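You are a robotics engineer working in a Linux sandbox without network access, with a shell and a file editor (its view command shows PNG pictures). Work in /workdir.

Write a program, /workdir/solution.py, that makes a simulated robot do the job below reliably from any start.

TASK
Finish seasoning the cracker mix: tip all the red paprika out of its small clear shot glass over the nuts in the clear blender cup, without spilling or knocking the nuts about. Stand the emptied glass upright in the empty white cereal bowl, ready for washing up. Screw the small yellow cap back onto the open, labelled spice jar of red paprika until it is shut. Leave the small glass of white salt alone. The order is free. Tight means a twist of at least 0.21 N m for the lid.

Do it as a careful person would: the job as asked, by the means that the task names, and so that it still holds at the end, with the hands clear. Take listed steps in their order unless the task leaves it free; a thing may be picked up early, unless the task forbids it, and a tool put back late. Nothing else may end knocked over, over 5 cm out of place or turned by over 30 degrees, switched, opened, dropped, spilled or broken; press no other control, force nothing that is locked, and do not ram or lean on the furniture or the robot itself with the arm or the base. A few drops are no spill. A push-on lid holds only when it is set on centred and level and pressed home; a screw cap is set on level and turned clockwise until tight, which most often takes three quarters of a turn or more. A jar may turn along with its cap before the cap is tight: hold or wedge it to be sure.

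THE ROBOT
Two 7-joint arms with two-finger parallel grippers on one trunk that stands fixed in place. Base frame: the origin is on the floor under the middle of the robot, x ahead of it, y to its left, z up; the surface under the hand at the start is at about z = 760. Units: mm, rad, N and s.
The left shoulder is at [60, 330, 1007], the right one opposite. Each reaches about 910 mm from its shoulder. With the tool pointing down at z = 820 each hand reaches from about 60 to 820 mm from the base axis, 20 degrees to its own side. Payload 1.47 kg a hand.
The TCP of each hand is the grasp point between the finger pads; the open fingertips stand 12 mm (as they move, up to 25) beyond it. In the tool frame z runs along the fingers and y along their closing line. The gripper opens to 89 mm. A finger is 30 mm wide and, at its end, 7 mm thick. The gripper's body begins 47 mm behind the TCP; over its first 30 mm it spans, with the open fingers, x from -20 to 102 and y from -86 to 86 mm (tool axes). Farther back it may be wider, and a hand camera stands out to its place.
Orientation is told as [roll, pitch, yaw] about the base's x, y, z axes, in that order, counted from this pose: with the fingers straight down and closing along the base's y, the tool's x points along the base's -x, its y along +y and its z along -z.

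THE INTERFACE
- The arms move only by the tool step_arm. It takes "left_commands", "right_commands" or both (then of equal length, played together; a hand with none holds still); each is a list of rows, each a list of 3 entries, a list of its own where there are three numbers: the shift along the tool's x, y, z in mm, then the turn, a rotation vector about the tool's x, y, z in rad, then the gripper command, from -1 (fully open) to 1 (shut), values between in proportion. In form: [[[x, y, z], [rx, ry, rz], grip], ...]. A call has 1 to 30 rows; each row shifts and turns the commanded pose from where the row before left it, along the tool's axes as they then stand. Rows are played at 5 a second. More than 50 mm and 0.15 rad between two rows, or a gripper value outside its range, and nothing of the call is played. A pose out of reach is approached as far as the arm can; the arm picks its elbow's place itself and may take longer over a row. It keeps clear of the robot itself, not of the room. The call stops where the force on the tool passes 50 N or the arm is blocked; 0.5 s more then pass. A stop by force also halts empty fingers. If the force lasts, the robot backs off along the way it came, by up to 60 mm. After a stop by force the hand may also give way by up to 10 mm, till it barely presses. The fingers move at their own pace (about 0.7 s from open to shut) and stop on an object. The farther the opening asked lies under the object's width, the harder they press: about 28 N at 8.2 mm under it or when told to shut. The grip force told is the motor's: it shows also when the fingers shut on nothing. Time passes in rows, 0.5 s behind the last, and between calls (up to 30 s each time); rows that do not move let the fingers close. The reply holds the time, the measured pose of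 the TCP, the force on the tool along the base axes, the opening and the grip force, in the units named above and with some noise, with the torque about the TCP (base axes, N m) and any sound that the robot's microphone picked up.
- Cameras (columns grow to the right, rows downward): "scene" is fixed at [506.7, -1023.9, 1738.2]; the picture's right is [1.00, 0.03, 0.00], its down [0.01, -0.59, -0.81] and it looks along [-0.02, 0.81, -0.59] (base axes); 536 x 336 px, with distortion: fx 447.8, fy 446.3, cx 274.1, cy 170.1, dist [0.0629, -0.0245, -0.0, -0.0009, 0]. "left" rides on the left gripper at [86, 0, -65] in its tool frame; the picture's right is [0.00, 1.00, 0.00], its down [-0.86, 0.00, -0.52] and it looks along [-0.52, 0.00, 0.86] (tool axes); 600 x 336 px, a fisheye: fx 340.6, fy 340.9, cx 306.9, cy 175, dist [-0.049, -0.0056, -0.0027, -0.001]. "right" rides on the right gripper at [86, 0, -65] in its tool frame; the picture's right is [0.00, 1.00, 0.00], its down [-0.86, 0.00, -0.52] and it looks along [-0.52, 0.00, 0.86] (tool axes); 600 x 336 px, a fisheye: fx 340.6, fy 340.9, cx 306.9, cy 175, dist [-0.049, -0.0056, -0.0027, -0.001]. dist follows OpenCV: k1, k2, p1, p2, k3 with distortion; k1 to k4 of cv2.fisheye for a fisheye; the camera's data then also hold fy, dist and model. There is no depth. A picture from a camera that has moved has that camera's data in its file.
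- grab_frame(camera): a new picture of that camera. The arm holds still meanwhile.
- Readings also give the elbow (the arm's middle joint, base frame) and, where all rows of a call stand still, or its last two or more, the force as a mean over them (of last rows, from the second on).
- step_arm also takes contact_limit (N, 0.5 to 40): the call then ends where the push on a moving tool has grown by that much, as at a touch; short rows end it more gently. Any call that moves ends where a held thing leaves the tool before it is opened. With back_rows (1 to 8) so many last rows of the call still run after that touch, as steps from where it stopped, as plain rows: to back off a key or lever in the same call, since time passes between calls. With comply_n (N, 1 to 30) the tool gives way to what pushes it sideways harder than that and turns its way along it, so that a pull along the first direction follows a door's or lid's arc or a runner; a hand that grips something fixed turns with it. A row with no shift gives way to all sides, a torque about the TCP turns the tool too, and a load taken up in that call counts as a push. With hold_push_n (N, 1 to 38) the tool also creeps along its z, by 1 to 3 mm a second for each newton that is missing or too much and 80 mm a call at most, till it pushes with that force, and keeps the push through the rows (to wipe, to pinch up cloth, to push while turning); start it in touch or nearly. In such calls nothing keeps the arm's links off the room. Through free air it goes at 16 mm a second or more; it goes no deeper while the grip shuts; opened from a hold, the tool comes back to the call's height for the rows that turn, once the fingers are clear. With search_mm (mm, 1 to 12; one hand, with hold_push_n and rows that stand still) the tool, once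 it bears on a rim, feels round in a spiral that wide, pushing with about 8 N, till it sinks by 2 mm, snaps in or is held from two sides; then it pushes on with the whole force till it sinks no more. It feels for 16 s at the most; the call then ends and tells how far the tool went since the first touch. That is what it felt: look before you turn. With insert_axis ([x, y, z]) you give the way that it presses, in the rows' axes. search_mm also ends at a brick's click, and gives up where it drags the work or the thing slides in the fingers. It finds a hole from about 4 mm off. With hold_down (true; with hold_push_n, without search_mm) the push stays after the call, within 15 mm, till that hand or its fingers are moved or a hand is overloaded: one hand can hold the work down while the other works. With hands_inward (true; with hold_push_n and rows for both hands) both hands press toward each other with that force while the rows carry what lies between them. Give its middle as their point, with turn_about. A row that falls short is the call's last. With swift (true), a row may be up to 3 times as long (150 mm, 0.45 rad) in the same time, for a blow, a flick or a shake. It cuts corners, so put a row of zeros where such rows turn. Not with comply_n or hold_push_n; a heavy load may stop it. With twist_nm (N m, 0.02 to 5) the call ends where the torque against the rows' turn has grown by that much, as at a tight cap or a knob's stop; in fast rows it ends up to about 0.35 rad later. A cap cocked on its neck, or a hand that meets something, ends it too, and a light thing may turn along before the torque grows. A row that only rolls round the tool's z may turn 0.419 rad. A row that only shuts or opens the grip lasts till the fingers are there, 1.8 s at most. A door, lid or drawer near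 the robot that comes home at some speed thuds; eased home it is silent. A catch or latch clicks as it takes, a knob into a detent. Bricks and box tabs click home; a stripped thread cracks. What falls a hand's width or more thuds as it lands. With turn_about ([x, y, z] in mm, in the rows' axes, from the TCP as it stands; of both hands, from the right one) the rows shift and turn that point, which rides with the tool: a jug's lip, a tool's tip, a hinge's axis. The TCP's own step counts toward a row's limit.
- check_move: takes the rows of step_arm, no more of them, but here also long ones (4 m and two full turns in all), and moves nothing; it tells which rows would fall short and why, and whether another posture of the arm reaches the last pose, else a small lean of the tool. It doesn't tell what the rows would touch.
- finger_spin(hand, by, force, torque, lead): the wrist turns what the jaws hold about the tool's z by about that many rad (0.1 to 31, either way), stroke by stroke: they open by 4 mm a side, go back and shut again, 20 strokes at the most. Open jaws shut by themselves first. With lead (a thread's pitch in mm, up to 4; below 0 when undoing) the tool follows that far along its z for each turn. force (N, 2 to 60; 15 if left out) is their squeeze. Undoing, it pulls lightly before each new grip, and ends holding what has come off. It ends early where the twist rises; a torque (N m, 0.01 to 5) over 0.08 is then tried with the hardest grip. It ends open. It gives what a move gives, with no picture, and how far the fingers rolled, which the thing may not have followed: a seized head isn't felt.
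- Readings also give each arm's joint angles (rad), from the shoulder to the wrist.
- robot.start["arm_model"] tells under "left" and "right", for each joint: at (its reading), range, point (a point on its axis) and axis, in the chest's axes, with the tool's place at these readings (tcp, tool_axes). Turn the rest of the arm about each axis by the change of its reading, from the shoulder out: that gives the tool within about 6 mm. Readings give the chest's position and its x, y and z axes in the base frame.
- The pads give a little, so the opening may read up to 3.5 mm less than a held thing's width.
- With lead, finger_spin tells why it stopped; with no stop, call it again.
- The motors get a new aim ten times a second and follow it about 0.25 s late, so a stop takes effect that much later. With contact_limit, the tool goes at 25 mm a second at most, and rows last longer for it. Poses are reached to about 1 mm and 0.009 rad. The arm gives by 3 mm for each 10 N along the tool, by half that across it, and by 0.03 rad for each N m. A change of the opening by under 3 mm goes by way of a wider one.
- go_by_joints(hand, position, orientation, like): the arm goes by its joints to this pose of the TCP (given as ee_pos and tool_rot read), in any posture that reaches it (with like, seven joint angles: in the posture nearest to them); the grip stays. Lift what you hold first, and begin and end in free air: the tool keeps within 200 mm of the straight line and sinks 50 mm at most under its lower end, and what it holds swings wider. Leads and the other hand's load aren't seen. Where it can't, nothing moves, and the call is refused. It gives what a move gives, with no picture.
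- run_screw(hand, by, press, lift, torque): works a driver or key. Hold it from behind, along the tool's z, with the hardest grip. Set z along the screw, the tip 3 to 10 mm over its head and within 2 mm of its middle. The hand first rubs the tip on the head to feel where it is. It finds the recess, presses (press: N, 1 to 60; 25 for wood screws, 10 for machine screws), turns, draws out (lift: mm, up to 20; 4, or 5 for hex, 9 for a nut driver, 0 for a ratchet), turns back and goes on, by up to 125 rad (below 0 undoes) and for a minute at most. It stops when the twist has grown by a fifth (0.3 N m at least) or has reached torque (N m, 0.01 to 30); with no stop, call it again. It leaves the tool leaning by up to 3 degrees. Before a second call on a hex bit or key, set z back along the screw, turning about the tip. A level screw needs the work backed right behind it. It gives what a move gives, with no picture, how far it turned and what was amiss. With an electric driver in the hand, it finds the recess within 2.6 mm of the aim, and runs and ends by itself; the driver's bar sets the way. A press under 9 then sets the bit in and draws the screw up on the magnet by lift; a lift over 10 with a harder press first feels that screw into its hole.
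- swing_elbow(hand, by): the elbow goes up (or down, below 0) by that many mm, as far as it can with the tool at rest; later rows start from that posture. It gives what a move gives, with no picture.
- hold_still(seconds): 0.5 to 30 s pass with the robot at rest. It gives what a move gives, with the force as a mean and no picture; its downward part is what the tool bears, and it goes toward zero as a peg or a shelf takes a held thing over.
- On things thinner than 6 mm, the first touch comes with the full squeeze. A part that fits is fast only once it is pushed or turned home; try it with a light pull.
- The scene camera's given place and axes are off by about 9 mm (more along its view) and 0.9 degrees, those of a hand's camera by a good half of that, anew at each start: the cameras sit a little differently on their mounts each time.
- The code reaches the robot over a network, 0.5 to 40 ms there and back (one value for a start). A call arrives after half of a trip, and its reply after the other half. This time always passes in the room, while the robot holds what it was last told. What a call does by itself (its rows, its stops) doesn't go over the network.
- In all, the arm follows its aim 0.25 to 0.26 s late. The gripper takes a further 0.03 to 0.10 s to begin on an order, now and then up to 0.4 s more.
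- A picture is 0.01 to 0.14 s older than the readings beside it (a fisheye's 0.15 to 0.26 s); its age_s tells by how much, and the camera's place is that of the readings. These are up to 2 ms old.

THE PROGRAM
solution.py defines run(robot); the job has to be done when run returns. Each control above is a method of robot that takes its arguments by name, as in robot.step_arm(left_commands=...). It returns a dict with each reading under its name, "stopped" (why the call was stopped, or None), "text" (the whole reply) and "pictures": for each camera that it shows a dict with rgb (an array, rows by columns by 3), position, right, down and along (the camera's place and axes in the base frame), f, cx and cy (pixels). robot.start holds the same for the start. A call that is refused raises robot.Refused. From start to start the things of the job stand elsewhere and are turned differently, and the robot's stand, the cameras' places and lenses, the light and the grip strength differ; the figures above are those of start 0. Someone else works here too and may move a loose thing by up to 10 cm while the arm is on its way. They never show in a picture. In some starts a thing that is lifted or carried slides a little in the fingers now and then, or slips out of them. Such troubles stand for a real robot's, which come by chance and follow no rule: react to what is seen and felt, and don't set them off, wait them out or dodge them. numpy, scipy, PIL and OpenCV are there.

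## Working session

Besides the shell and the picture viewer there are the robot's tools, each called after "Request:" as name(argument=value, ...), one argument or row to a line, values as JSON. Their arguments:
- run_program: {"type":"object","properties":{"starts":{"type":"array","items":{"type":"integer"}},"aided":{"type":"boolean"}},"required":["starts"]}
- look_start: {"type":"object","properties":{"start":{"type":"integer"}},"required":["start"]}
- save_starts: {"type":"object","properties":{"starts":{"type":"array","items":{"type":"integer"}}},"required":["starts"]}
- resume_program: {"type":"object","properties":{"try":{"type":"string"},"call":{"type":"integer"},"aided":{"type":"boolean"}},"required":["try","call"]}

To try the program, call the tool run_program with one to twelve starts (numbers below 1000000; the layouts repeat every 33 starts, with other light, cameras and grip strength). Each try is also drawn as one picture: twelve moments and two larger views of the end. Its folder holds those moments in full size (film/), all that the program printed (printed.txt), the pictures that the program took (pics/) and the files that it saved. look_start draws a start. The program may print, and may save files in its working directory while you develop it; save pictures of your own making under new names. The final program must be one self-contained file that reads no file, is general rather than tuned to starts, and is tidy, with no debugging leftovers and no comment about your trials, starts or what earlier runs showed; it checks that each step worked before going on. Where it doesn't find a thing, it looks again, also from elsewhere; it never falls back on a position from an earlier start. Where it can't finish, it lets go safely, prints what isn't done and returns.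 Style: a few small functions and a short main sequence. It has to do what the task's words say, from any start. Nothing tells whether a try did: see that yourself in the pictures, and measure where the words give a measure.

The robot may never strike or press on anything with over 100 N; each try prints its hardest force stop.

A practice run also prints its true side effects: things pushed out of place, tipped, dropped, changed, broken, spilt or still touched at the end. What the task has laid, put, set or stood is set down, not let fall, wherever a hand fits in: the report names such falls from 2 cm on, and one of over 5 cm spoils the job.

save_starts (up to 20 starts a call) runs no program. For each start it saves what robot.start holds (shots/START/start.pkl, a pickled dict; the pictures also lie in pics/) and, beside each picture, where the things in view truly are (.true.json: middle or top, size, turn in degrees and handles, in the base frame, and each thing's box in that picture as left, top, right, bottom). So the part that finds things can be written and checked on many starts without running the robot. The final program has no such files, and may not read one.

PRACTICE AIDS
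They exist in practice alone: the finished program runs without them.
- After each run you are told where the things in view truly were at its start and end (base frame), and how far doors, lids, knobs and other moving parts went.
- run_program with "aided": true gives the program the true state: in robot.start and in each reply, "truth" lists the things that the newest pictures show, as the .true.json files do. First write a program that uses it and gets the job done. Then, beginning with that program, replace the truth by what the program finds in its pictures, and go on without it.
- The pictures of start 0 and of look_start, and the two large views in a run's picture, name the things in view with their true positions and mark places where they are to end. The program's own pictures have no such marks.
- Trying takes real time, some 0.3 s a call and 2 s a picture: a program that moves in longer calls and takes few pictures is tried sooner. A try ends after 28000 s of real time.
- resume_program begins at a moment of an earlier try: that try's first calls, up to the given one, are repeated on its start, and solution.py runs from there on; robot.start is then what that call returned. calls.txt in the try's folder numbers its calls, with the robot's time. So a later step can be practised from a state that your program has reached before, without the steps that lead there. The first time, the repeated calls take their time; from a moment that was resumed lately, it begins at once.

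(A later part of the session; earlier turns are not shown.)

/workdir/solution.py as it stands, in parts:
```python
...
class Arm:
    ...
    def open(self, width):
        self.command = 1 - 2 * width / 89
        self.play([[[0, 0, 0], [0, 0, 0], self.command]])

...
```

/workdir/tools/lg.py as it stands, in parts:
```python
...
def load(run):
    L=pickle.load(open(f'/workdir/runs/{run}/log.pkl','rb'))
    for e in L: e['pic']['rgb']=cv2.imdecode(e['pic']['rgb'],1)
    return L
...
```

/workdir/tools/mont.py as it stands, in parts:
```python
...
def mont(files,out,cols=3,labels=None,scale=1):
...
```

Request:
run_program(
  starts=[231,232,233,234,235,236,237,238,239,240,241],
)

```text
start 231: the program ran to its end; ended at 266 s after 179 calls; force stops 0; side effects: none; picture: runs/037_start231/film.png
truly, at the start (base frame, mm): paprika glass middle [894.0, 123.0, 788.0], turned -108.0 degrees; blender cup middle [748.0, 101.0, 838.0], turned -90.0 degrees; bowl top [387.0, -163.0, 768.0], turned -133.0 degrees; spice jar middle [333.0, 167.0, 810.0], turned -51.0 degrees
truly, at the end (base frame, mm): paprika glass middle [391.0, -156.0, 796.0], turned -112.0 degrees; blender cup middle [748.0, 101.0, 838.0], turned -90.0 degrees; bowl top [387.0, -163.0, 768.0], turned -133.0 degrees; spice jar middle [333.0, 167.0, 810.0], turned -51.0 degrees; lid middle [333.0, 167.0, 855.0], turned 86.0 degrees; blender beater middle [660.0, 520.0, 788.0], turned to -0.0 degrees (shut 0.0, open 360.0)
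truly, parts that move: blender beater turns from 0 (shut) to 360 (open) degrees: -0 at the start, -0 to -0 on the way, -0 at the end; blender switch turns from 0 (shut) to 60 (open) degrees: 0 at the start, 0 to 0 on the way, 0 at the end; pulse button slides from 0 (shut) to 3 (open) mm: -0 at the start, -0 to -0 on the way, -0 at the end
Done

start 232: the program ran to its end; ended at 274 s after 182 calls; force stops 0; side effects: none; picture: runs/037_start232/film.png
truly, at the start (base frame, mm): paprika glass middle [662.0, 289.0, 816.0], turned 32.0 degrees; blender cup middle [698.0, 151.0, 838.0], turned -90.0 degrees; bowl top [436.0, -64.0, 768.0], turned 113.0 degrees; spice jar middle [495.0, 187.0, 810.0], turned 161.0 degrees; cereal bowl middle [436.0, -64.0, 794.0], turned 113.0 degrees; macadamia nut middle [670.0, 129.0, 861.0], turned 117.0 degrees; macadamia nut middle [688.0, 119.0, 862.0], turned 95.0 degrees; lid middle [470.0, 70.0, 769.0], turned -90.0 degrees; macadamia nut middle [704.0, 114.0, 871.0], turned 177.0 degrees; macadamia nut middle [668.0, 153.0, 867.0], turned 6.0 degrees
truly, at the end (base frame, mm): paprika glass middle [435.0, -63.0, 796.0], turned 63.0 degrees; blender cup middle [698.0, 151.0, 838.0], turned -90.0 degrees; spice jar middle [495.0, 186.0, 810.0], turned 162.0 degrees; blender beater middle [610.0, 570.0, 788.0], turned to -0.0 degrees (shut 0.0, open 360.0); black blender lid middle [610.0, 570.0, 783.0], turned -70.0 degrees
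truly, parts that move: blender beater turns from 0 (shut) to 360 (open) degrees: -0 at the start, -0 to -0 on the way, -0 at the end; dehydrator heat dial turns from 0 (shut) to 300 (open) degrees: 0 at the start, 0 to 0 on the way, 0 at the end
Done

start 233: the program ran to its end; ended at 281 s after 181 calls; force stops 0; side effects: none; picture: runs/037_start233/film.png
truly, at the start (base frame, mm): paprika glass middle [791.0, 97.0, 816.0], turned -115.0 degrees; blender cup middle [698.0, 51.0, 838.0], turned -90.0 degrees; bowl top [361.0, -394.0, 768.0], turned -33.0 degrees; spice jar middle [315.0, 142.0, 810.0], turned 162.0 degrees
truly, at the end (base frame, mm): paprika glass middle [360.0, -394.0, 796.0], turned -107.0 degrees; blender cup middle [698.0, 51.0, 838.0], turned -90.0 degrees; bowl top [361.0, -394.0, 768.0], turned -33.0 degrees; spice jar middle [315.0, 141.0, 810.0], turned 162.0 degrees; cereal bowl middle [361.0, -394.0, 794.0], turned -33.0 degrees; blender beater middle [610.0, 470.0, 788.0], turned to -0.0 degrees (shut 0.0, open 360.0); black blender lid middle [610.0, 470.0, 783.0], turned -70.0 degrees; wooden spatula middle [570.0, 740.0, 766.0], turned -82.0 degrees; sponge middle [575.0, -335.0, 776.0]
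truly, parts that move: blender beater turns from 0 (shut) to 360 (open) degrees: -0 at the start, -0 to -0 on the way, -0 at the end; pulse button slides from 0 (shut) to 3 (open) mm: -0 at the start, -0 to -0 on the way, -0 at the end; blender switch turns from 0 (shut) to 60 (open) degrees: 0 at the start, 0 to 0 on the way, 0 at the end
Done

start 234: the program ran to its end; ended at 269 s after 177 calls; force stops 0; side effects: none; picture: runs/037_start234/film.png
truly, at the start (base frame, mm): paprika glass middle [689.0, 152.0, 816.0], turned 9.0 degrees; blender cup middle [698.0, 51.0, 838.0], turned -90.0 degrees; bowl top [377.0, -360.0, 768.0], turned 19.0 degrees; spice jar middle [300.0, 71.0, 810.0], turned 60.0 degrees; cereal bowl middle [377.0, -360.0, 794.0], turned 19.0 degrees; sponge middle [575.0, -335.0, 776.0]
truly, at the end (base frame, mm): paprika glass middle [384.0, -361.0, 796.0], turned 17.0 degrees; blender cup middle [698.0, 51.0, 838.0], turned -90.0 degrees; bowl top [377.0, -360.0, 768.0], turned 19.0 degrees; spice jar middle [300.0, 71.0, 810.0], turned 60.0 degrees; cereal bowl middle [377.0, -360.0, 794.0], turned 19.0 degrees; blender beater middle [610.0, 470.0, 788.0], turned to -0.0 degrees (shut 0.0, open 360.0); black blender lid middle [610.0, 470.0, 783.0], turned -70.0 degrees; wooden spatula middle [570.0, 740.0, 766.0], turned -82.0 degrees; sponge middle [575.0, -335.0, 776.0]
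truly, parts that move: blender beater turns from 0 (shut) to 360 (open) degrees: -0 at the start, -0 to -0 on the way, -0 at the end
Done

start 235: the program ran to its end; ended at 271 s after 176 calls; force stops 0; side effects: none; picture: runs/037_start235/film.png
truly, at the start (base frame, mm): paprika glass middle [835.0, 145.0, 816.0], turned -15.0 degrees; blender cup middle [748.0, 51.0, 838.0], turned -90.0 degrees; bowl top [389.0, -234.0, 768.0], turned -39.0 degrees; spice jar middle [487.0, 257.0, 810.0], turned 2.0 degrees; cereal bowl middle [389.0, -234.0, 794.0], turned -39.0 degrees; lid middle [520.0, -30.0, 769.0], turned -90.0 degrees
truly, at the end (base frame, mm): paprika glass middle [389.0, -232.0, 796.0], turned -27.0 degrees; blender cup middle [748.0, 51.0, 838.0], turned -90.0 degrees; bowl top [389.0, -234.0, 768.0], turned -39.0 degrees; spice jar middle [487.0, 256.0, 810.0], turned 1.0 degrees; lid middle [487.0, 256.0, 855.0], turned 83.0 degrees; cereal bowl middle [389.0, -234.0, 794.0], turned -39.0 degrees
truly, parts that move: blender beater turns from 0 (shut) to 360 (open) degrees: -0 at the start, -0 to -0 on the way, -0 at the end; pulse button slides from 0 (shut) to 3 (open) mm: -0 at the start, -0 to -0 on the way, -0 at the end; blender switch turns from 0 (shut) to 60 (open) degrees: 0 at the start, 0 to 0 on the way, 0 at the end; blender drive turns from 0 (shut) to 360 (open) degrees: 0 at the start, 0 to 0 on the way, 0 at the end
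Done

start 236: the program ran to its end; ended at 281 s after 185 calls; force stops 0; side effects: none; picture: runs/037_start236/film.png
truly, at the start (base frame, mm): paprika glass middle [759.0, -26.0, 816.0], turned -7.0 degrees; blender cup middle [698.0, 101.0, 838.0], turned -90.0 degrees; bowl top [386.0, -327.0, 768.0], turned -101.0 degrees; spice jar middle [300.0, 328.0, 810.0], turned -157.0 degrees; cereal bowl middle [386.0, -327.0, 794.0], turned -101.0 degrees
truly, at the end (base frame, mm): paprika glass middle [384.0, -328.0, 796.0], turned 49.0 degrees; blender cup middle [698.0, 101.0, 838.0], turned -90.0 degrees; bowl top [386.0, -327.0, 768.0], turned -101.0 degrees; spice jar middle [300.0, 328.0, 810.0], turned -158.0 degrees; lid middle [300.0, 328.0, 855.0], turned -178.0 degrees; cereal bowl middle [386.0, -327.0, 794.0], turned -101.0 degrees; blender beater middle [610.0, 520.0, 788.0], turned to -0.0 degrees (shut 0.0, open 360.0); black blender lid middle [610.0, 520.0, 783.0], turned -70.0 degrees
truly, parts that move: blender beater turns from 0 (shut) to 360 (open) degrees: -0 at the start, -0 to -0 on the way, -0 at the end; dehydrator heat dial turns from 0 (shut) to 300 (open) degrees: 0 at the start, 0 to 0 on the way, 0 at the end; pulse button slides from 0 (shut) to 3 (open) mm: -0 at the start, -0 to -0 on the way, -0 at the end; blender switch turns from 0 (shut) to 60 (open) degrees: 0 at the start, 0 to 0 on the way, 0 at the end
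Done

start 237: the program ran to its end; ended at 286 s after 183 calls; force stops 0; side effects: none; picture: runs/037_start237/film.png
truly, at the start (base frame, mm): paprika glass middle [848.0, 86.0, 788.0], turned 138.0 degrees; blender cup middle [698.0, 51.0, 838.0], turned -90.0 degrees; bowl top [336.0, -184.0, 768.0], turned -30.0 degrees; spice jar middle [409.0, 233.0, 810.0], turned 47.0 degrees; cereal bowl middle [336.0, -184.0, 794.0], turned -30.0 degrees; lid middle [470.0, -30.0, 769.0], turned -90.0 degrees
truly, at the end (base frame, mm): paprika glass middle [335.0, -179.0, 796.0], turned 142.0 degrees; blender cup middle [698.0, 51.0, 838.0], turned -90.0 degrees; bowl top [336.0, -184.0, 768.0], turned -30.0 degrees; spice jar middle [409.0, 233.0, 810.0], turned 46.0 degrees; lid middle [409.0, 233.0, 855.0], turned -176.0 degrees; blender beater middle [610.0, 470.0, 788.0], turned to -0.0 degrees (shut 0.0, open 360.0); black blender lid middle [610.0, 470.0, 783.0], turned -70.0 degrees; wooden spatula middle [570.0, 740.0, 766.0], turned -82.0 degrees; sponge middle [575.0, -335.0, 776.0]
truly, parts that move: blender beater turns from 0 (shut) to 360 (open) degrees: -0 at the start, -0 to -0 on the way, -0 at the end; kitchen scale tare button slides from 0 (shut) to 2 (open) mm: -0 at the start, -0 to -0 on the way, -0 at the end; pulse button slides from 0 (shut) to 3 (open) mm: -0 at the start, -0 to -0 on the way, -0 at the end; blender switch turns from 0 (shut) to 60 (open) degrees: 0 at the start, 0 to 0 on the way, 0 at the end
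Done

start 238: the program ran to its end; ended at 262 s after 172 calls; force stops 0; side effects: none; picture: runs/037_start238/film.png
truly, at the start (base frame, mm): paprika glass middle [717.0, -55.0, 816.0], turned 85.0 degrees; blender cup middle [648.0, 51.0, 838.0], turned -90.0 degrees; bowl top [393.0, -168.0, 768.0], turned 87.0 degrees; spice jar middle [421.0, 73.0, 810.0], turned -128.0 degrees; macadamia nut middle [618.0, 53.0, 867.0], turned 6.0 degrees; salt glass middle [569.0, 126.0, 816.0], turned -90.0 degrees; macadamia nut middle [653.0, 86.0, 864.0], turned 174.0 degrees; macadamia nut middle [641.0, 56.0, 860.0], turned 30.0 degrees; macadamia nut middle [638.0, 18.0, 862.0], turned 95.0 degrees; macadamia nut middle [658.0, 67.0, 861.0], turned 39.0 degrees
truly, at the end (base frame, mm): paprika glass middle [390.0, -163.0, 796.0], turned -68.0 degrees; blender cup middle [648.0, 51.0, 838.0], turned -90.0 degrees; bowl top [393.0, -168.0, 768.0], turned 87.0 degrees; spice jar middle [421.0, 73.0, 810.0], turned -128.0 degrees; blender beater middle [560.0, 470.0, 788.0], turned to -0.0 degrees (shut 0.0, open 360.0); black blender lid middle [560.0, 470.0, 783.0], turned -70.0 degrees; wooden spatula middle [520.0, 740.0, 766.0], turned -82.0 degrees; sponge middle [525.0, -335.0, 776.0]; pulse button middle [667.0, 583.0, 804.0], slid to -0.0 (shut 0.0, open 3.0); blender switch middle [659.0, 627.0, 804.0], turned to 0.0 degrees (shut 0.0, open 60.0)
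truly, parts that move: blender beater turns from 0 (shut) to 360 (open) degrees: -0 at the start, -0 to -0 on the way, -0 at the end; pulse button slides from 0 (shut) to 3 (open) mm: -0 at the start, -0 to -0 on the way, -0 at the end; blender switch turns from 0 (shut) to 60 (open) degrees: 0 at the start, 0 to 0 on the way, 0 at the end
Done

start 239: the program ran to its end; ended at 270 s after 179 calls; force stops 0; side effects: none; picture: runs/037_start239/film.png
truly, at the start (base frame, mm): paprika glass middle [895.0, -47.0, 788.0], turned 76.0 degrees; blender cup middle [748.0, 51.0, 838.0], turned -90.0 degrees; bowl top [407.0, -284.0, 768.0], turned -49.0 degrees; spice jar middle [466.0, 330.0, 810.0], turned 170.0 degrees; cereal bowl middle [407.0, -284.0, 794.0], turned -49.0 degrees; lid middle [520.0, -30.0, 769.0], turned -90.0 degrees
truly, at the end (base frame, mm): paprika glass middle [405.0, -276.0, 796.0], turned 129.0 degrees; blender cup middle [748.0, 51.0, 838.0], turned -90.0 degrees; bowl top [407.0, -284.0, 768.0], turned -49.0 degrees; spice jar middle [466.0, 330.0, 810.0], turned 169.0 degrees; lid middle [466.0, 330.0, 855.0], turned 164.0 degrees; cereal bowl middle [407.0, -284.0, 794.0], turned -49.0 degrees
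truly, parts that move: blender beater turns from 0 (shut) to 360 (open) degrees: -0 at the start, -0 to -0 on the way, -0 at the end; pulse button slides from 0 (shut) to 3 (open) mm: -0 at the start, -0 to -0 on the way, -0 at the end; blender switch turns from 0 (shut) to 60 (open) degrees: 0 at the start, 0 to 0 on the way, 0 at the end
Done

start 240: the program ran to its end; ended at 285 s after 191 calls; force stops 0; side effects: none; picture: runs/037_start240/film.png
truly, at the start (base frame, mm): paprika glass middle [755.0, 2.0, 816.0], turned 106.0 degrees; blender cup middle [698.0, 101.0, 838.0], turned -90.0 degrees; bowl top [396.0, -202.0, 768.0], turned -54.0 degrees; spice jar middle [306.0, -19.0, 810.0], turned 16.0 degrees; cereal bowl middle [396.0, -202.0, 794.0], turned -54.0 degrees
truly, at the end (base frame, mm): paprika glass middle [397.0, -202.0, 796.0], turned -26.0 degrees; blender cup middle [698.0, 101.0, 838.0], turned -90.0 degrees; bowl top [396.0, -202.0, 768.0], turned -54.0 degrees; spice jar middle [305.0, -21.0, 810.0], turned 14.0 degrees; blender beater middle [610.0, 520.0, 788.0], turned to -0.0 degrees (shut 0.0, open 360.0); black blender lid middle [610.0, 520.0, 783.0], turned -70.0 degrees
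truly, parts that move: blender beater turns from 0 (shut) to 360 (open) degrees: -0 at the start, -0 to -0 on the way, -0 at the end; dehydrator heat dial turns from 0 (shut) to 300 (open) degrees: 0 at the start, 0 to 0 on the way, 0 at the end; dehydrator door turns from 0 (shut) to 125 (open) degrees: 0 at the start, 0 to 0 on the way, 0 at the end
Done

start 241: the program ran to its end; ended at 263 s after 168 calls; force stops 0; side effects: none; picture: runs/037_start241/film.png
truly, at the start (base frame, mm): paprika glass middle [742.0, 191.0, 816.0], turned 156.0 degrees; blender cup middle [698.0, 101.0, 838.0], turned -90.0 degrees; bowl top [352.0, -255.0, 768.0], turned 14.0 degrees; spice jar middle [361.0, -20.0, 810.0], turned 63.0 degrees; cereal bowl middle [352.0, -255.0, 794.0], turned 14.0 degrees
truly, at the end (base frame, mm): paprika glass middle [353.0, -252.0, 796.0], turned -173.0 degrees; blender cup middle [698.0, 101.0, 838.0], turned -90.0 degrees; bowl top [352.0, -255.0, 768.0], turned 14.0 degrees; spice jar middle [361.0, -20.0, 810.0], turned 63.0 degrees; cereal bowl middle [352.0, -255.0, 794.0], turned 14.0 degrees; blender beater middle [610.0, 520.0, 788.0], turned to -0.0 degrees (shut 0.0, open 360.0); black blender lid middle [610.0, 520.0, 783.0], turned -70.0 degrees
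truly, parts that move: blender beater turns from 0 (shut) to 360 (open) degrees: -0 at the start, -0 to -0 on the way, -0 at the end; dehydrator heat dial turns from 0 (shut) to 300 (open) degrees: 0 at the start, 0 to 0 on the way, 0 at the end; dehydrator door turns from 0 (shut) to 125 (open) degrees: 0 at the start, 0 to 0 on the way, 0 at the end
Done
```

```bash
cd /workdir; ls runs/037_start231/pics | grep png | tr '\n' ' '; cat > tools/chk.py <<'E'
import sys,glob,cv2,numpy as np
sys.path.insert(0,'/workdir/tools'); from mont import mont
ims=[];lab=[]
for d in sorted(sum((glob.glob(f'/workdir/runs/{a}') for a in sys.argv[1:]),[])):
    P=[p for p in sorted(glob.glob(d+'/pics/*.png')) if not p.split('/')[-1].startswith('000')]
    for k in (18,22,len(P)-1):
        im=cv2.imread(P[k]); im=im[:,130:470]; ims.append(im); lab.append(d[-3:]+' '+P[k].split('/')[-1][:3])
mont(ims,'/workdir/view/a.png',9,lab,0.62)
E
python3 tools/chk.py '037_*'
```

```text
000_left.png 000_right.png 000_scene.png 005_left.png 008_left.png 012_left.png 015_left.png 019_left.png 024_left.png 029_right.png 032_right.png 036_right.png 039_right.png 043_right.png 048_right.png 055_left.png 061_left.png 067_left.png 071_left.png 073_left.png 079_left.png 090_left.png 095_left.png 099_left.png 101_left.png 109_left.png 115_left.png 118_left.png 120_left.png 127_left.png 136_right.png 139_right.png 146_left.png 149_left.png 186_left.png 206_right.png 
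```

View /workdir/view/a.png

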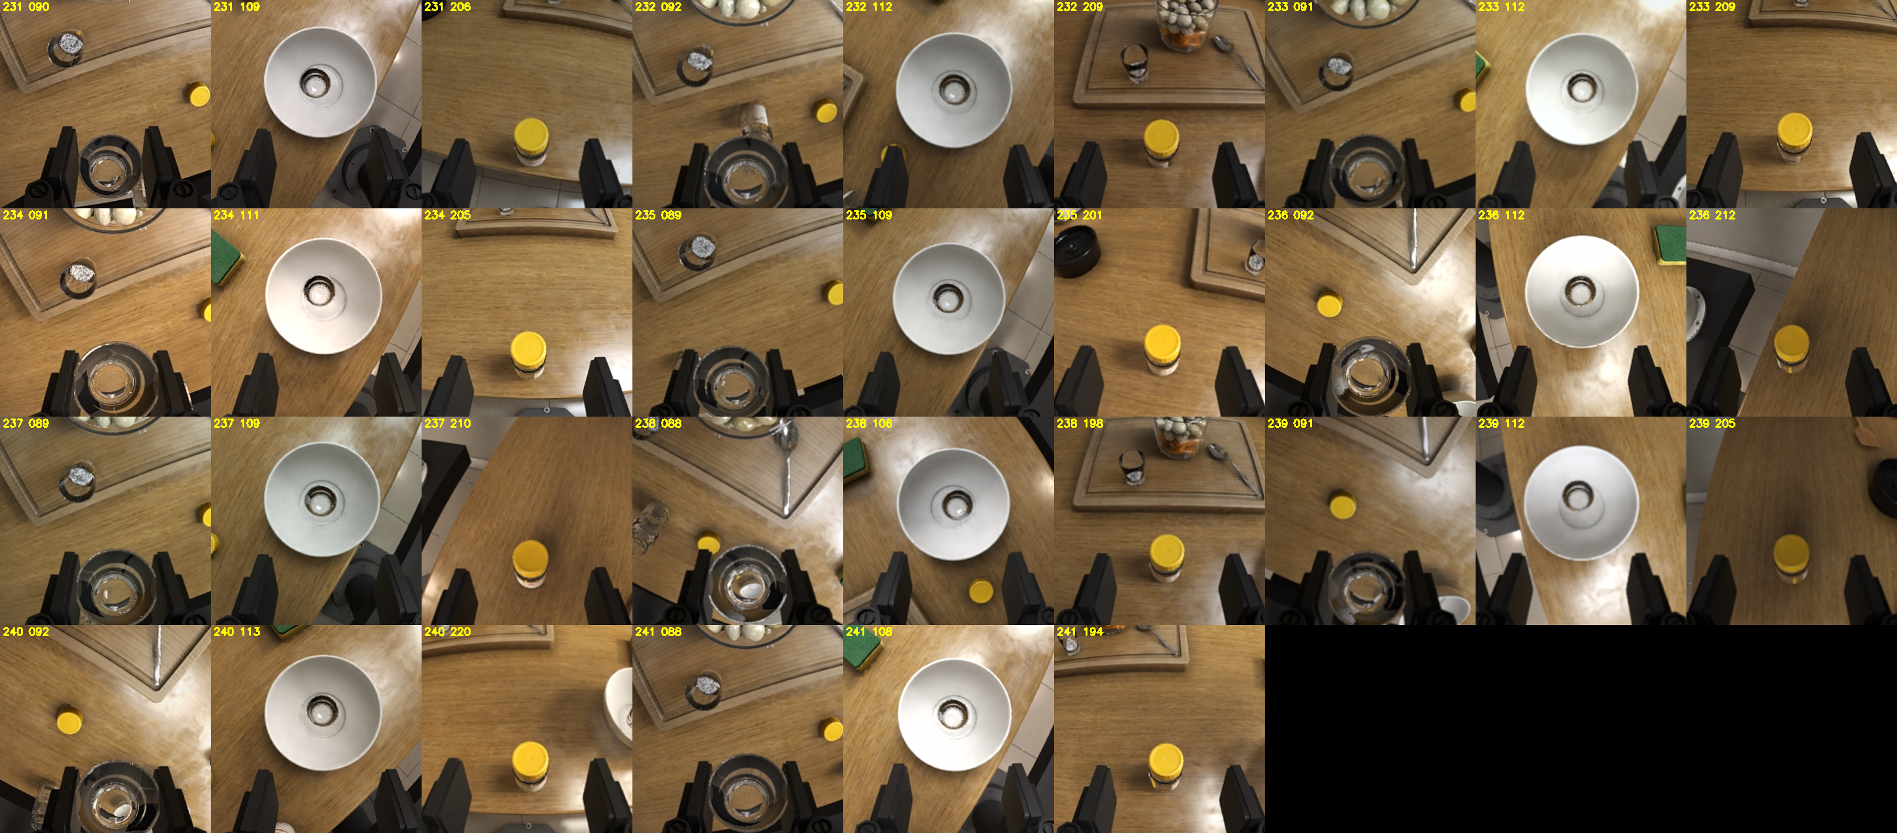

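Request:
run_program(
  starts=[242,243,244,245,246,247,248,249,250,251,252],
)

```text
start 242: the program ran to its end; ended at 273 s after 190 calls; force stops 0; side effects: none; picture: runs/038_start242/film.png
truly, at the start (base frame, mm): paprika glass middle [719.0, 285.0, 816.0], turned 102.0 degrees; blender cup middle [648.0, 151.0, 838.0], turned -90.0 degrees; bowl top [315.0, -261.0, 768.0], turned 19.0 degrees; spice jar middle [257.0, 224.0, 810.0], turned -121.0 degrees
truly, at the end (base frame, mm): paprika glass middle [314.0, -263.0, 796.0], turned 69.0 degrees; blender cup middle [648.0, 151.0, 838.0], turned -90.0 degrees; bowl top [315.0, -261.0, 768.0], turned 19.0 degrees; spice jar middle [258.0, 222.0, 810.0], turned -122.0 degrees; salt glass middle [569.0, 226.0, 816.0], turned -90.0 degrees; lid middle [258.0, 222.0, 855.0], turned 104.0 degrees; macadamia nut middle [653.0, 186.0, 864.0], turned 174.0 degrees; macadamia nut middle [672.0, 181.0, 861.0], turned -33.0 degrees; macadamia nut middle [671.0, 157.0, 868.0], turned -2.0 degrees; blender beater middle [560.0, 570.0, 788.0], turned to -0.0 degrees (shut 0.0, open 360.0); black blender lid middle [560.0, 570.0, 783.0], turned -70.0 degrees; bamboo chopping board middle [644.0, 159.0, 774.0], turned -90.0 degrees; cereal bowl middle [315.0, -261.0, 794.0], turned 19.0 degrees; teaspoon middle [597.0, 46.0, 795.0], turned 36.0 degrees
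truly, parts that move: blender beater turns from 0 (shut) to 360 (open) degrees: -0 at the start, -0 to -0 on the way, -0 at the end; dehydrator heat dial turns from 0 (shut) to 300 (open) degrees: 0 at the start, 0 to 0 on the way, 0 at the end; pulse button slides from 0 (shut) to 3 (open) mm: -0 at the start, -0 to -0 on the way, -0 at the end; blender switch turns from 0 (shut) to 60 (open) degrees: 0 at the start, 0 to 0 on the way, 0 at the end
Done

start 243: the program ran to its end; ended at 273 s after 181 calls; force stops 0; side effects: none; picture: runs/038_start243/film.png
truly, at the start (base frame, mm): paprika glass middle [797.0, 73.0, 788.0], turned 69.0 degrees; blender cup middle [648.0, 101.0, 838.0], turned -90.0 degrees; bowl top [355.0, -361.0, 768.0], turned -67.0 degrees; spice jar middle [452.0, 139.0, 810.0], turned -68.0 degrees; salt glass middle [569.0, 176.0, 816.0], turned -90.0 degrees; macadamia nut middle [641.0, 106.0, 860.0], turned 30.0 degrees; macadamia nut middle [638.0, 68.0, 862.0], turned 95.0 degrees; macadamia nut middle [653.0, 136.0, 864.0], turned 174.0 degrees; lid middle [420.0, 20.0, 769.0], turned -90.0 degrees; macadamia nut middle [654.0, 64.0, 871.0], turned 177.0 degrees; macadamia nut middle [652.0, 84.0, 862.0], turned 25.0 degrees; macadamia nut middle [658.0, 117.0, 861.0], turned 39.0 degrees; macadamia nut middle [671.0, 107.0, 868.0], turned -2.0 degrees; macadamia nut middle [672.0, 90.0, 868.0], turned -2.0 degrees; macadamia nut middle [674.0, 69.0, 870.0], turned 39.0 degrees
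truly, at the end (base frame, mm): paprika glass middle [360.0, -359.0, 796.0], turned 74.0 degrees; blender cup middle [648.0, 101.0, 838.0], turned -90.0 degrees; bowl top [355.0, -361.0, 768.0], turned -67.0 degrees; spice jar middle [450.0, 139.0, 810.0], turned -67.0 degrees; cereal bowl middle [355.0, -361.0, 794.0], turned -67.0 degrees; blender beater middle [560.0, 520.0, 788.0], turned to -0.0 degrees (shut 0.0, open 360.0); black blender lid middle [560.0, 520.0, 783.0], turned -70.0 degrees; wooden spatula middle [520.0, 790.0, 766.0], turned -82.0 degrees; sponge middle [525.0, -285.0, 776.0]
truly, parts that move: blender beater turns from 0 (shut) to 360 (open) degrees: -0 at the start, -0 to -0 on the way, -0 at the end; dehydrator heat dial turns from 0 (shut) to 300 (open) degrees: 0 at the start, 0 to 0 on the way, 0 at the end; dehydrator door turns from 0 (shut) to 125 (open) degrees: 0 at the start, 0 to 0 on the way, 0 at the end; pulse button slides from 0 (shut) to 3 (open) mm: -0 at the start, -0 to -0 on the way, -0 at the end; blender switch turns from 0 (shut) to 60 (open) degrees: 0 at the start, 0 to 0 on the way, 0 at the end
Done

start 244: the program ran to its end; ended at 492 s after 321 calls; force stops 0; side effects: none; picture: runs/038_start244/film.png
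truly, at the start (base frame, mm): paprika glass middle [716.0, -51.0, 816.0], turned -23.0 degrees; blender cup middle [648.0, 51.0, 838.0], turned -90.0 degrees; bowl top [336.0, -430.0, 768.0], turned 123.0 degrees; spice jar middle [362.0, 190.0, 810.0], turned 115.0 degrees; macadamia nut middle [618.0, 53.0, 867.0], turned 6.0 degrees; macadamia nut middle [624.0, 69.0, 865.0], turned 160.0 degrees; salt glass middle [569.0, 126.0, 816.0], turned -90.0 degrees; lid middle [420.0, -30.0, 769.0], turned -90.0 degrees; macadamia nut middle [636.0, 83.0, 861.0], turned 24.0 degrees
truly, at the end (base frame, mm): paprika glass middle [338.0, -430.0, 796.0], turned -9.0 degrees; blender cup middle [648.0, 51.0, 838.0], turned -90.0 degrees; bowl top [336.0, -430.0, 768.0], turned 123.0 degrees; spice jar middle [364.0, 190.0, 810.0], turned 114.0 degrees; cereal bowl middle [336.0, -430.0, 794.0], turned 123.0 degrees; blender beater middle [560.0, 470.0, 788.0], turned to -0.0 degrees (shut 0.0, open 360.0); black blender lid middle [560.0, 470.0, 783.0], turned -70.0 degrees; lid middle [364.0, 190.0, 855.0], turned -176.0 degrees; wooden spatula middle [520.0, 740.0, 766.0], turned -82.0 degrees; sponge middle [525.0, -335.0, 776.0]; pulse button middle [667.0, 583.0, 804.0], slid to -0.0 (shut 0.0, open 3.0); blender switch middle [659.0, 627.0, 804.0], turned to 0.0 degrees (shut 0.0, open 60.0)
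truly, parts that move: blender beater turns from 0 (shut) to 360 (open) degrees: -0 at the start, -0 to -0 on the way, -0 at the end; pulse button slides from 0 (shut) to 3 (open) mm: -0 at the start, -0 to -0 on the way, -0 at the end; blender switch turns from 0 (shut) to 60 (open) degrees: 0 at the start, 0 to 0 on the way, 0 at the end; dehydrator heat dial turns from 0 (shut) to 300 (open) degrees: 0 at the start, 0 to 0 on the way, 0 at the end
Trouble: the left arm was stopped: stopped in row 10 (left hand): the held thing left the tool; the commanded pose is now the measured one
Trouble: the jar is not where it should be
Done

start 245: the program ran to its end; ended at 274 s after 185 calls; force stops 0; side effects: none; picture: runs/038_start245/film.png
truly, at the start (base frame, mm): paprika glass middle [789.0, -81.0, 816.0], turned 81.0 degrees; blender cup middle [698.0, 51.0, 838.0], turned -90.0 degrees; bowl top [377.0, -179.0, 768.0], turned 124.0 degrees; spice jar middle [286.0, -2.0, 810.0], turned -105.0 degrees; cereal bowl middle [377.0, -179.0, 794.0], turned 124.0 degrees; lid middle [470.0, -30.0, 769.0], turned -90.0 degrees
truly, at the end (base frame, mm): paprika glass middle [375.0, -177.0, 796.0], turned 141.0 degrees; blender cup middle [698.0, 51.0, 838.0], turned -90.0 degrees; bowl top [377.0, -179.0, 768.0], turned 124.0 degrees; spice jar middle [285.0, -2.0, 810.0], turned -105.0 degrees; blender beater middle [610.0, 470.0, 788.0], turned to -0.0 degrees (shut 0.0, open 360.0); black blender lid middle [610.0, 470.0, 783.0], turned -70.0 degrees; wooden spatula middle [570.0, 740.0, 766.0], turned -82.0 degrees; sponge middle [575.0, -335.0, 776.0]
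truly, parts that move: blender beater turns from 0 (shut) to 360 (open) degrees: -0 at the start, -0 to -0 on the way, -0 at the end; dehydrator heat dial turns from 0 (shut) to 300 (open) degrees: 0 at the start, 0 to 0 on the way, 0 at the end
Done

start 246: the program ran to its end; ended at 277 s after 185 calls; force stops 0; side effects: none; picture: runs/038_start246/film.png
truly, at the start (base frame, mm): paprika glass middle [724.0, 218.0, 816.0], turned 18.0 degrees; blender cup middle [698.0, 101.0, 838.0], turned -90.0 degrees; bowl top [351.0, -280.0, 768.0], turned -127.0 degrees; spice jar middle [414.0, 186.0, 810.0], turned 116.0 degrees
truly, at the end (base frame, mm): paprika glass middle [349.0, -280.0, 796.0], turned 13.0 degrees; blender cup middle [698.0, 101.0, 838.0], turned -90.0 degrees; bowl top [351.0, -280.0, 768.0], turned -127.0 degrees; spice jar middle [415.0, 185.0, 810.0], turned 114.0 degrees; cereal bowl middle [351.0, -280.0, 794.0], turned -127.0 degrees; blender beater middle [610.0, 520.0, 788.0], turned to -0.0 degrees (shut 0.0, open 360.0); black blender lid middle [610.0, 520.0, 783.0], turned -70.0 degrees; lid middle [415.0, 185.0, 855.0], turned 69.0 degrees
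truly, parts that move: blender beater turns from 0 (shut) to 360 (open) degrees: -0 at the start, -0 to -0 on the way, -0 at the end; dehydrator heat dial turns from 0 (shut) to 300 (open) degrees: 0 at the start, 0 to 0 on the way, 0 at the end; pulse button slides from 0 (shut) to 3 (open) mm: -0 at the start, -0 to -0 on the way, -0 at the end; blender switch turns from 0 (shut) to 60 (open) degrees: 0 at the start, 0 to 0 on the way, 0 at the end
Done

start 247: the program ran to its end; ended at 270 s after 182 calls; force stops 0; side effects: none; picture: runs/038_start247/film.png
truly, at the start (base frame, mm): paprika glass middle [897.0, -48.0, 788.0], turned 126.0 degrees; blender cup middle [748.0, 51.0, 838.0], turned -90.0 degrees; bowl top [437.0, -351.0, 768.0], turned 124.0 degrees; spice jar middle [459.0, 268.0, 810.0], turned -107.0 degrees
truly, at the end (base frame, mm): paprika glass middle [435.0, -350.0, 796.0], turned 44.0 degrees; blender cup middle [748.0, 51.0, 838.0], turned -90.0 degrees; bowl top [437.0, -351.0, 768.0], turned 124.0 degrees; spice jar middle [460.0, 269.0, 810.0], turned -108.0 degrees; cereal bowl middle [437.0, -351.0, 794.0], turned 124.0 degrees; lid middle [460.0, 269.0, 855.0], turned 176.0 degrees
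truly, parts that move: blender beater turns from 0 (shut) to 360 (open) degrees: -0 at the start, -0 to -0 on the way, -0 at the end; pulse button slides from 0 (shut) to 3 (open) mm: -0 at the start, -0 to -0 on the way, -0 at the end; blender switch turns from 0 (shut) to 60 (open) degrees: 0 at the start, 0 to 0 on the way, 0 at the end
Done

start 248: the program ran to its end; ended at 272 s after 178 calls; force stops 0; side effects: none; picture: runs/038_start248/film.png
truly, at the start (base frame, mm): paprika glass middle [773.0, 221.0, 816.0], turned 93.0 degrees; blender cup middle [748.0, 101.0, 838.0], turned -90.0 degrees; bowl top [432.0, -322.0, 768.0], turned 14.0 degrees; spice jar middle [415.0, 250.0, 810.0], turned -70.0 degrees; cereal bowl middle [432.0, -322.0, 794.0], turned 14.0 degrees; lid middle [520.0, 20.0, 769.0], turned -90.0 degrees
truly, at the end (base frame, mm): paprika glass middle [437.0, -324.0, 796.0], turned 93.0 degrees; blender cup middle [748.0, 101.0, 838.0], turned -90.0 degrees; bowl top [432.0, -322.0, 768.0], turned 14.0 degrees; spice jar middle [416.0, 251.0, 810.0], turned -71.0 degrees; lid middle [416.0, 251.0, 855.0], turned -174.0 degrees; cereal bowl middle [432.0, -322.0, 794.0], turned 14.0 degrees; blender beater middle [660.0, 520.0, 788.0], turned to -0.0 degrees (shut 0.0, open 360.0)
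truly, parts that move: blender beater turns from 0 (shut) to 360 (open) degrees: -0 at the start, -0 to -0 on the way, -0 at the end; blender switch turns from 0 (shut) to 60 (open) degrees: 0 at the start, 0 to 0 on the way, 0 at the end; pulse button slides from 0 (shut) to 3 (open) mm: -0 at the start, -0 to -0 on the way, -0 at the end
Done

start 249: the program ran to its end; ended at 278 s after 182 calls; force stops 0; side effects: none; picture: runs/038_start249/film.png
truly, at the start (base frame, mm): paprika glass middle [833.0, -21.0, 816.0], turned -72.0 degrees; blender cup middle [748.0, 101.0, 838.0], turned -90.0 degrees; bowl top [393.0, -133.0, 768.0], turned -9.0 degrees; spice jar middle [325.0, 258.0, 810.0], turned 179.0 degrees; cereal bowl middle [393.0, -133.0, 794.0], turned -9.0 degrees
truly, at the end (base frame, mm): paprika glass middle [392.0, -133.0, 796.0], turned -14.0 degrees; blender cup middle [748.0, 101.0, 838.0], turned -90.0 degrees; bowl top [393.0, -133.0, 768.0], turned -9.0 degrees; spice jar middle [324.0, 258.0, 810.0], turned 179.0 degrees; lid middle [324.0, 258.0, 855.0], turned -179.0 degrees; blender beater middle [660.0, 520.0, 788.0], turned to -0.0 degrees (shut 0.0, open 360.0)
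truly, parts that move: blender beater turns from 0 (shut) to 360 (open) degrees: -0 at the start, -0 to -0 on the way, -0 at the end; blender switch turns from 0 (shut) to 60 (open) degrees: 0 at the start, 0 to 0 on the way, 0 at the end; blender drive turns from 0 (shut) to 360 (open) degrees: 0 at the start, 0 to 0 on the way, 0 at the end; pulse button slides from 0 (shut) to 3 (open) mm: -0 at the start, -0 to -0 on the way, -0 at the end
Done

start 250: the program ran to its end; ended at 275 s after 183 calls; force stops 0; side effects: none; picture: runs/038_start250/film.png
truly, at the start (base frame, mm): paprika glass middle [761.0, -66.0, 816.0], turned 52.0 degrees; blender cup middle [698.0, 51.0, 838.0], turned -90.0 degrees; bowl top [403.0, -249.0, 768.0], turned 101.0 degrees; spice jar middle [311.0, 39.0, 810.0], turned 50.0 degrees; cereal bowl middle [403.0, -249.0, 794.0], turned 101.0 degrees
truly, at the end (base frame, mm): paprika glass middle [402.0, -246.0, 796.0], turned -40.0 degrees; blender cup middle [698.0, 51.0, 838.0], turned -90.0 degrees; bowl top [403.0, -249.0, 768.0], turned 101.0 degrees; spice jar middle [311.0, 39.0, 810.0], turned 49.0 degrees; blender beater middle [610.0, 470.0, 788.0], turned to -0.0 degrees (shut 0.0, open 360.0); black blender lid middle [610.0, 470.0, 783.0], turned -70.0 degrees; cereal bowl middle [403.0, -249.0, 794.0], turned 101.0 degrees; wooden spatula middle [570.0, 740.0, 766.0], turned -82.0 degrees; sponge middle [575.0, -335.0, 776.0]
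truly, parts that move: blender beater turns from 0 (shut) to 360 (open) degrees: -0 at the start, -0 to -0 on the way, -0 at the end
Done

start 251: the program ran to its end; ended at 271 s after 179 calls; force stops 0; side effects: none; picture: runs/038_start251/film.png
truly, at the start (base frame, mm): paprika glass middle [848.0, -14.0, 788.0], turned 159.0 degrees; blender cup middle [698.0, 101.0, 838.0], turned -90.0 degrees; bowl top [356.0, -117.0, 768.0], turned 82.0 degrees; spice jar middle [281.0, 117.0, 810.0], turned 62.0 degrees; cereal bowl middle [356.0, -117.0, 794.0], turned 82.0 degrees
truly, at the end (base frame, mm): paprika glass middle [357.0, -116.0, 796.0], turned 106.0 degrees; blender cup middle [698.0, 101.0, 838.0], turned -90.0 degrees; bowl top [356.0, -117.0, 768.0], turned 82.0 degrees; spice jar middle [281.0, 117.0, 810.0], turned 61.0 degrees; blender beater middle [610.0, 520.0, 788.0], turned to -0.0 degrees (shut 0.0, open 360.0); black blender lid middle [610.0, 520.0, 783.0], turned -70.0 degrees
truly, parts that move: blender beater turns from 0 (shut) to 360 (open) degrees: -0 at the start, -0 to -0 on the way, -0 at the end; dehydrator heat dial turns from 0 (shut) to 300 (open) degrees: 0 at the start, 0 to 0 on the way, 0 at the end
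Done

start 252: the program ran to its end; ended at 268 s after 179 calls; force stops 0; side effects: none; picture: runs/038_start252/film.png
truly, at the start (base frame, mm): paprika glass middle [758.0, -8.0, 816.0], turned -159.0 degrees; blender cup middle [698.0, 101.0, 838.0], turned -90.0 degrees; bowl top [370.0, -229.0, 768.0], turned -91.0 degrees; spice jar middle [396.0, 114.0, 810.0], turned -14.0 degrees; cereal bowl middle [370.0, -229.0, 794.0], turned -91.0 degrees
truly, at the end (base frame, mm): paprika glass middle [373.0, -229.0, 796.0], turned -108.0 degrees; blender cup middle [698.0, 101.0, 838.0], turned -90.0 degrees; bowl top [370.0, -229.0, 768.0], turned -91.0 degrees; spice jar middle [396.0, 112.0, 810.0], turned -16.0 degrees; blender beater middle [610.0, 520.0, 788.0], turned to -0.0 degrees (shut 0.0, open 360.0); black blender lid middle [610.0, 520.0, 783.0], turned -70.0 degrees; cereal bowl middle [370.0, -229.0, 794.0], turned -91.0 degrees
truly, parts that move: blender beater turns from 0 (shut) to 360 (open) degrees: -0 at the start, -0 to -0 on the way, -0 at the end; dehydrator heat dial turns from 0 (shut) to 300 (open) degrees: 0 at the start, 0 to 0 on the way, 0 at the end
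Done
```

```bash
cd /workdir; cmp solution.py exp/final_v3.py && echo same; python3 - <<'E'
import sys,glob,cv2,json
sys.path.insert(0,'tools'); from mont import mont
P=[p for p in sorted(glob.glob('runs/038_start244/pics/*.png')) if not p.split('/')[-1].startswith('000')]
print(len(P),[p.split('/')[-1][:-4] for p in P])
sel=P[23:28]+P[39:48]+P[59:]
mont(sel,'view/a.png',5,[p.split('/')[-1] for p in sel],0.62)
E
```

```text
same
67 ['005_left', '008_left', '012_left', '015_left', '019_left', '024_left', '029_right', '032_right', '036_right', '039_right', '043_right', '048_right', '056_right', '059_right', '068_right', '071_right', '074_right', '080_right', '091_right', '096_right', '100_right', '102_right', '112_right', '118_left', '121_left', '123_left', '135_left', '138_left', '142_left', '145_left', '148_left', '153_left', '157_right', '161_right', '164_right', '167_right', '170_right', '175_right', '181_left', '185_left', '187_left', '193_left', '199_right', '203_right', '209_left', '225_left', '228_left', '231_left', '235_left', '238_left', '242_left', '247_right', '250_right', '253_right', '256_right', '259_right', '264_right', '270_left', '275_left', '277_left', '283_left', '290_right', '293_right', '300_left', '304_left', '339_left', '360_right']
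```

View /workdir/view/a.png

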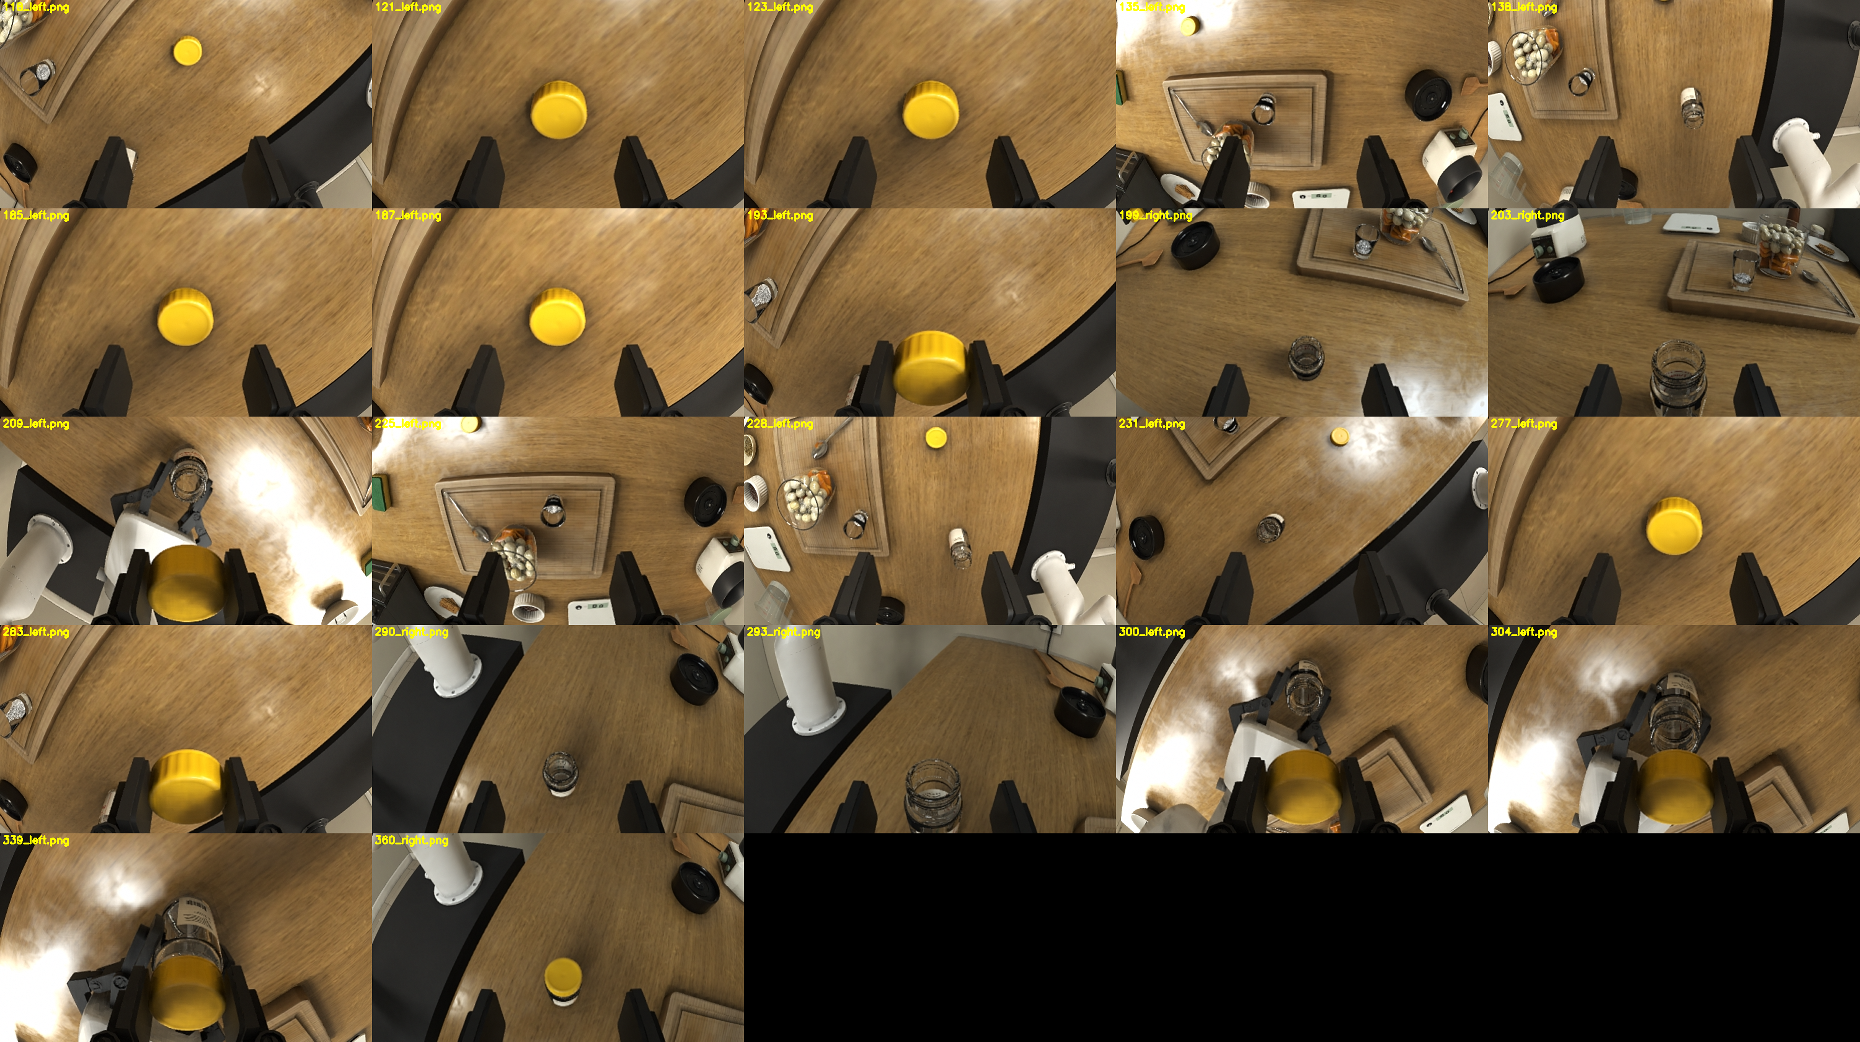

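```bash
cd /workdir; cat runs/038_start244/pics/209_left.json; echo; cat > tools/re.py <<'E'
"""rebuild pictures of an unaided run"""
import sys,glob,json,cv2,numpy as np
sys.path.insert(0,'/workdir')
import importlib.util
spec=importlib.util.spec_from_file_location('S','/workdir/solution.py'); S=importlib.util.module_from_spec(spec); spec.loader.exec_module(S)
def pic(f):
    j=json.load(open(f[:-4]+'.json')); p={k:(np.array(v) if isinstance(v,list) else v) for k,v in j.items()}
    p['rgb']=cv2.imread(f)[...,::-1].copy(); return p
E
mv tools/re.py tools/redo.py; head -c 600 runs/038_start244/calls.txt
```

```text
{"position": [423.9, 244.3, 1053.4], "right": [0.6288, -0.7776, 0.0059], "down": [-0.6671, -0.5355, 0.5179], "along": [-0.3995, -0.3297, -0.8554], "f": 340.6, "cx": 306.9, "cy": 175.0, "fy": 340.9, "dist": [-0.049, -0.0056, -0.0027, -0.001], "model": "fisheye", "age_s": 0.189}
1 3.4 s go_by_joints
2 4.7 s go_by_joints
3 5.7 s hold_still
4 5.7 s grab_frame
5 8.6 s go_by_joints
6 9.6 s hold_still
7 9.6 s grab_frame
8 11.5 s go_by_joints
9 12.5 s hold_still
10 12.6 s grab_frame
11 14.0 s go_by_joints
12 15.0 s hold_still
13 15.0 s grab_frame
14 17.1 s go_by_joints
15 18.1 s hold_still
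16 18.2 s grab_frame
17 19.6 s step_arm
18 22.0 s go_by_joints
19 23.0 s hold_still
20 23.0 s grab_frame
21 25.7 s go_by_joints
22 32.8 s go_by_joints
23 33.8 s hold_still
24 33.8 s grab_frame
25 36.6 s go_by_joints
26 37.6 s hold_still
27 37.7 s grab_frame
28 39.6 s go_by_joints
29 40.6 
```

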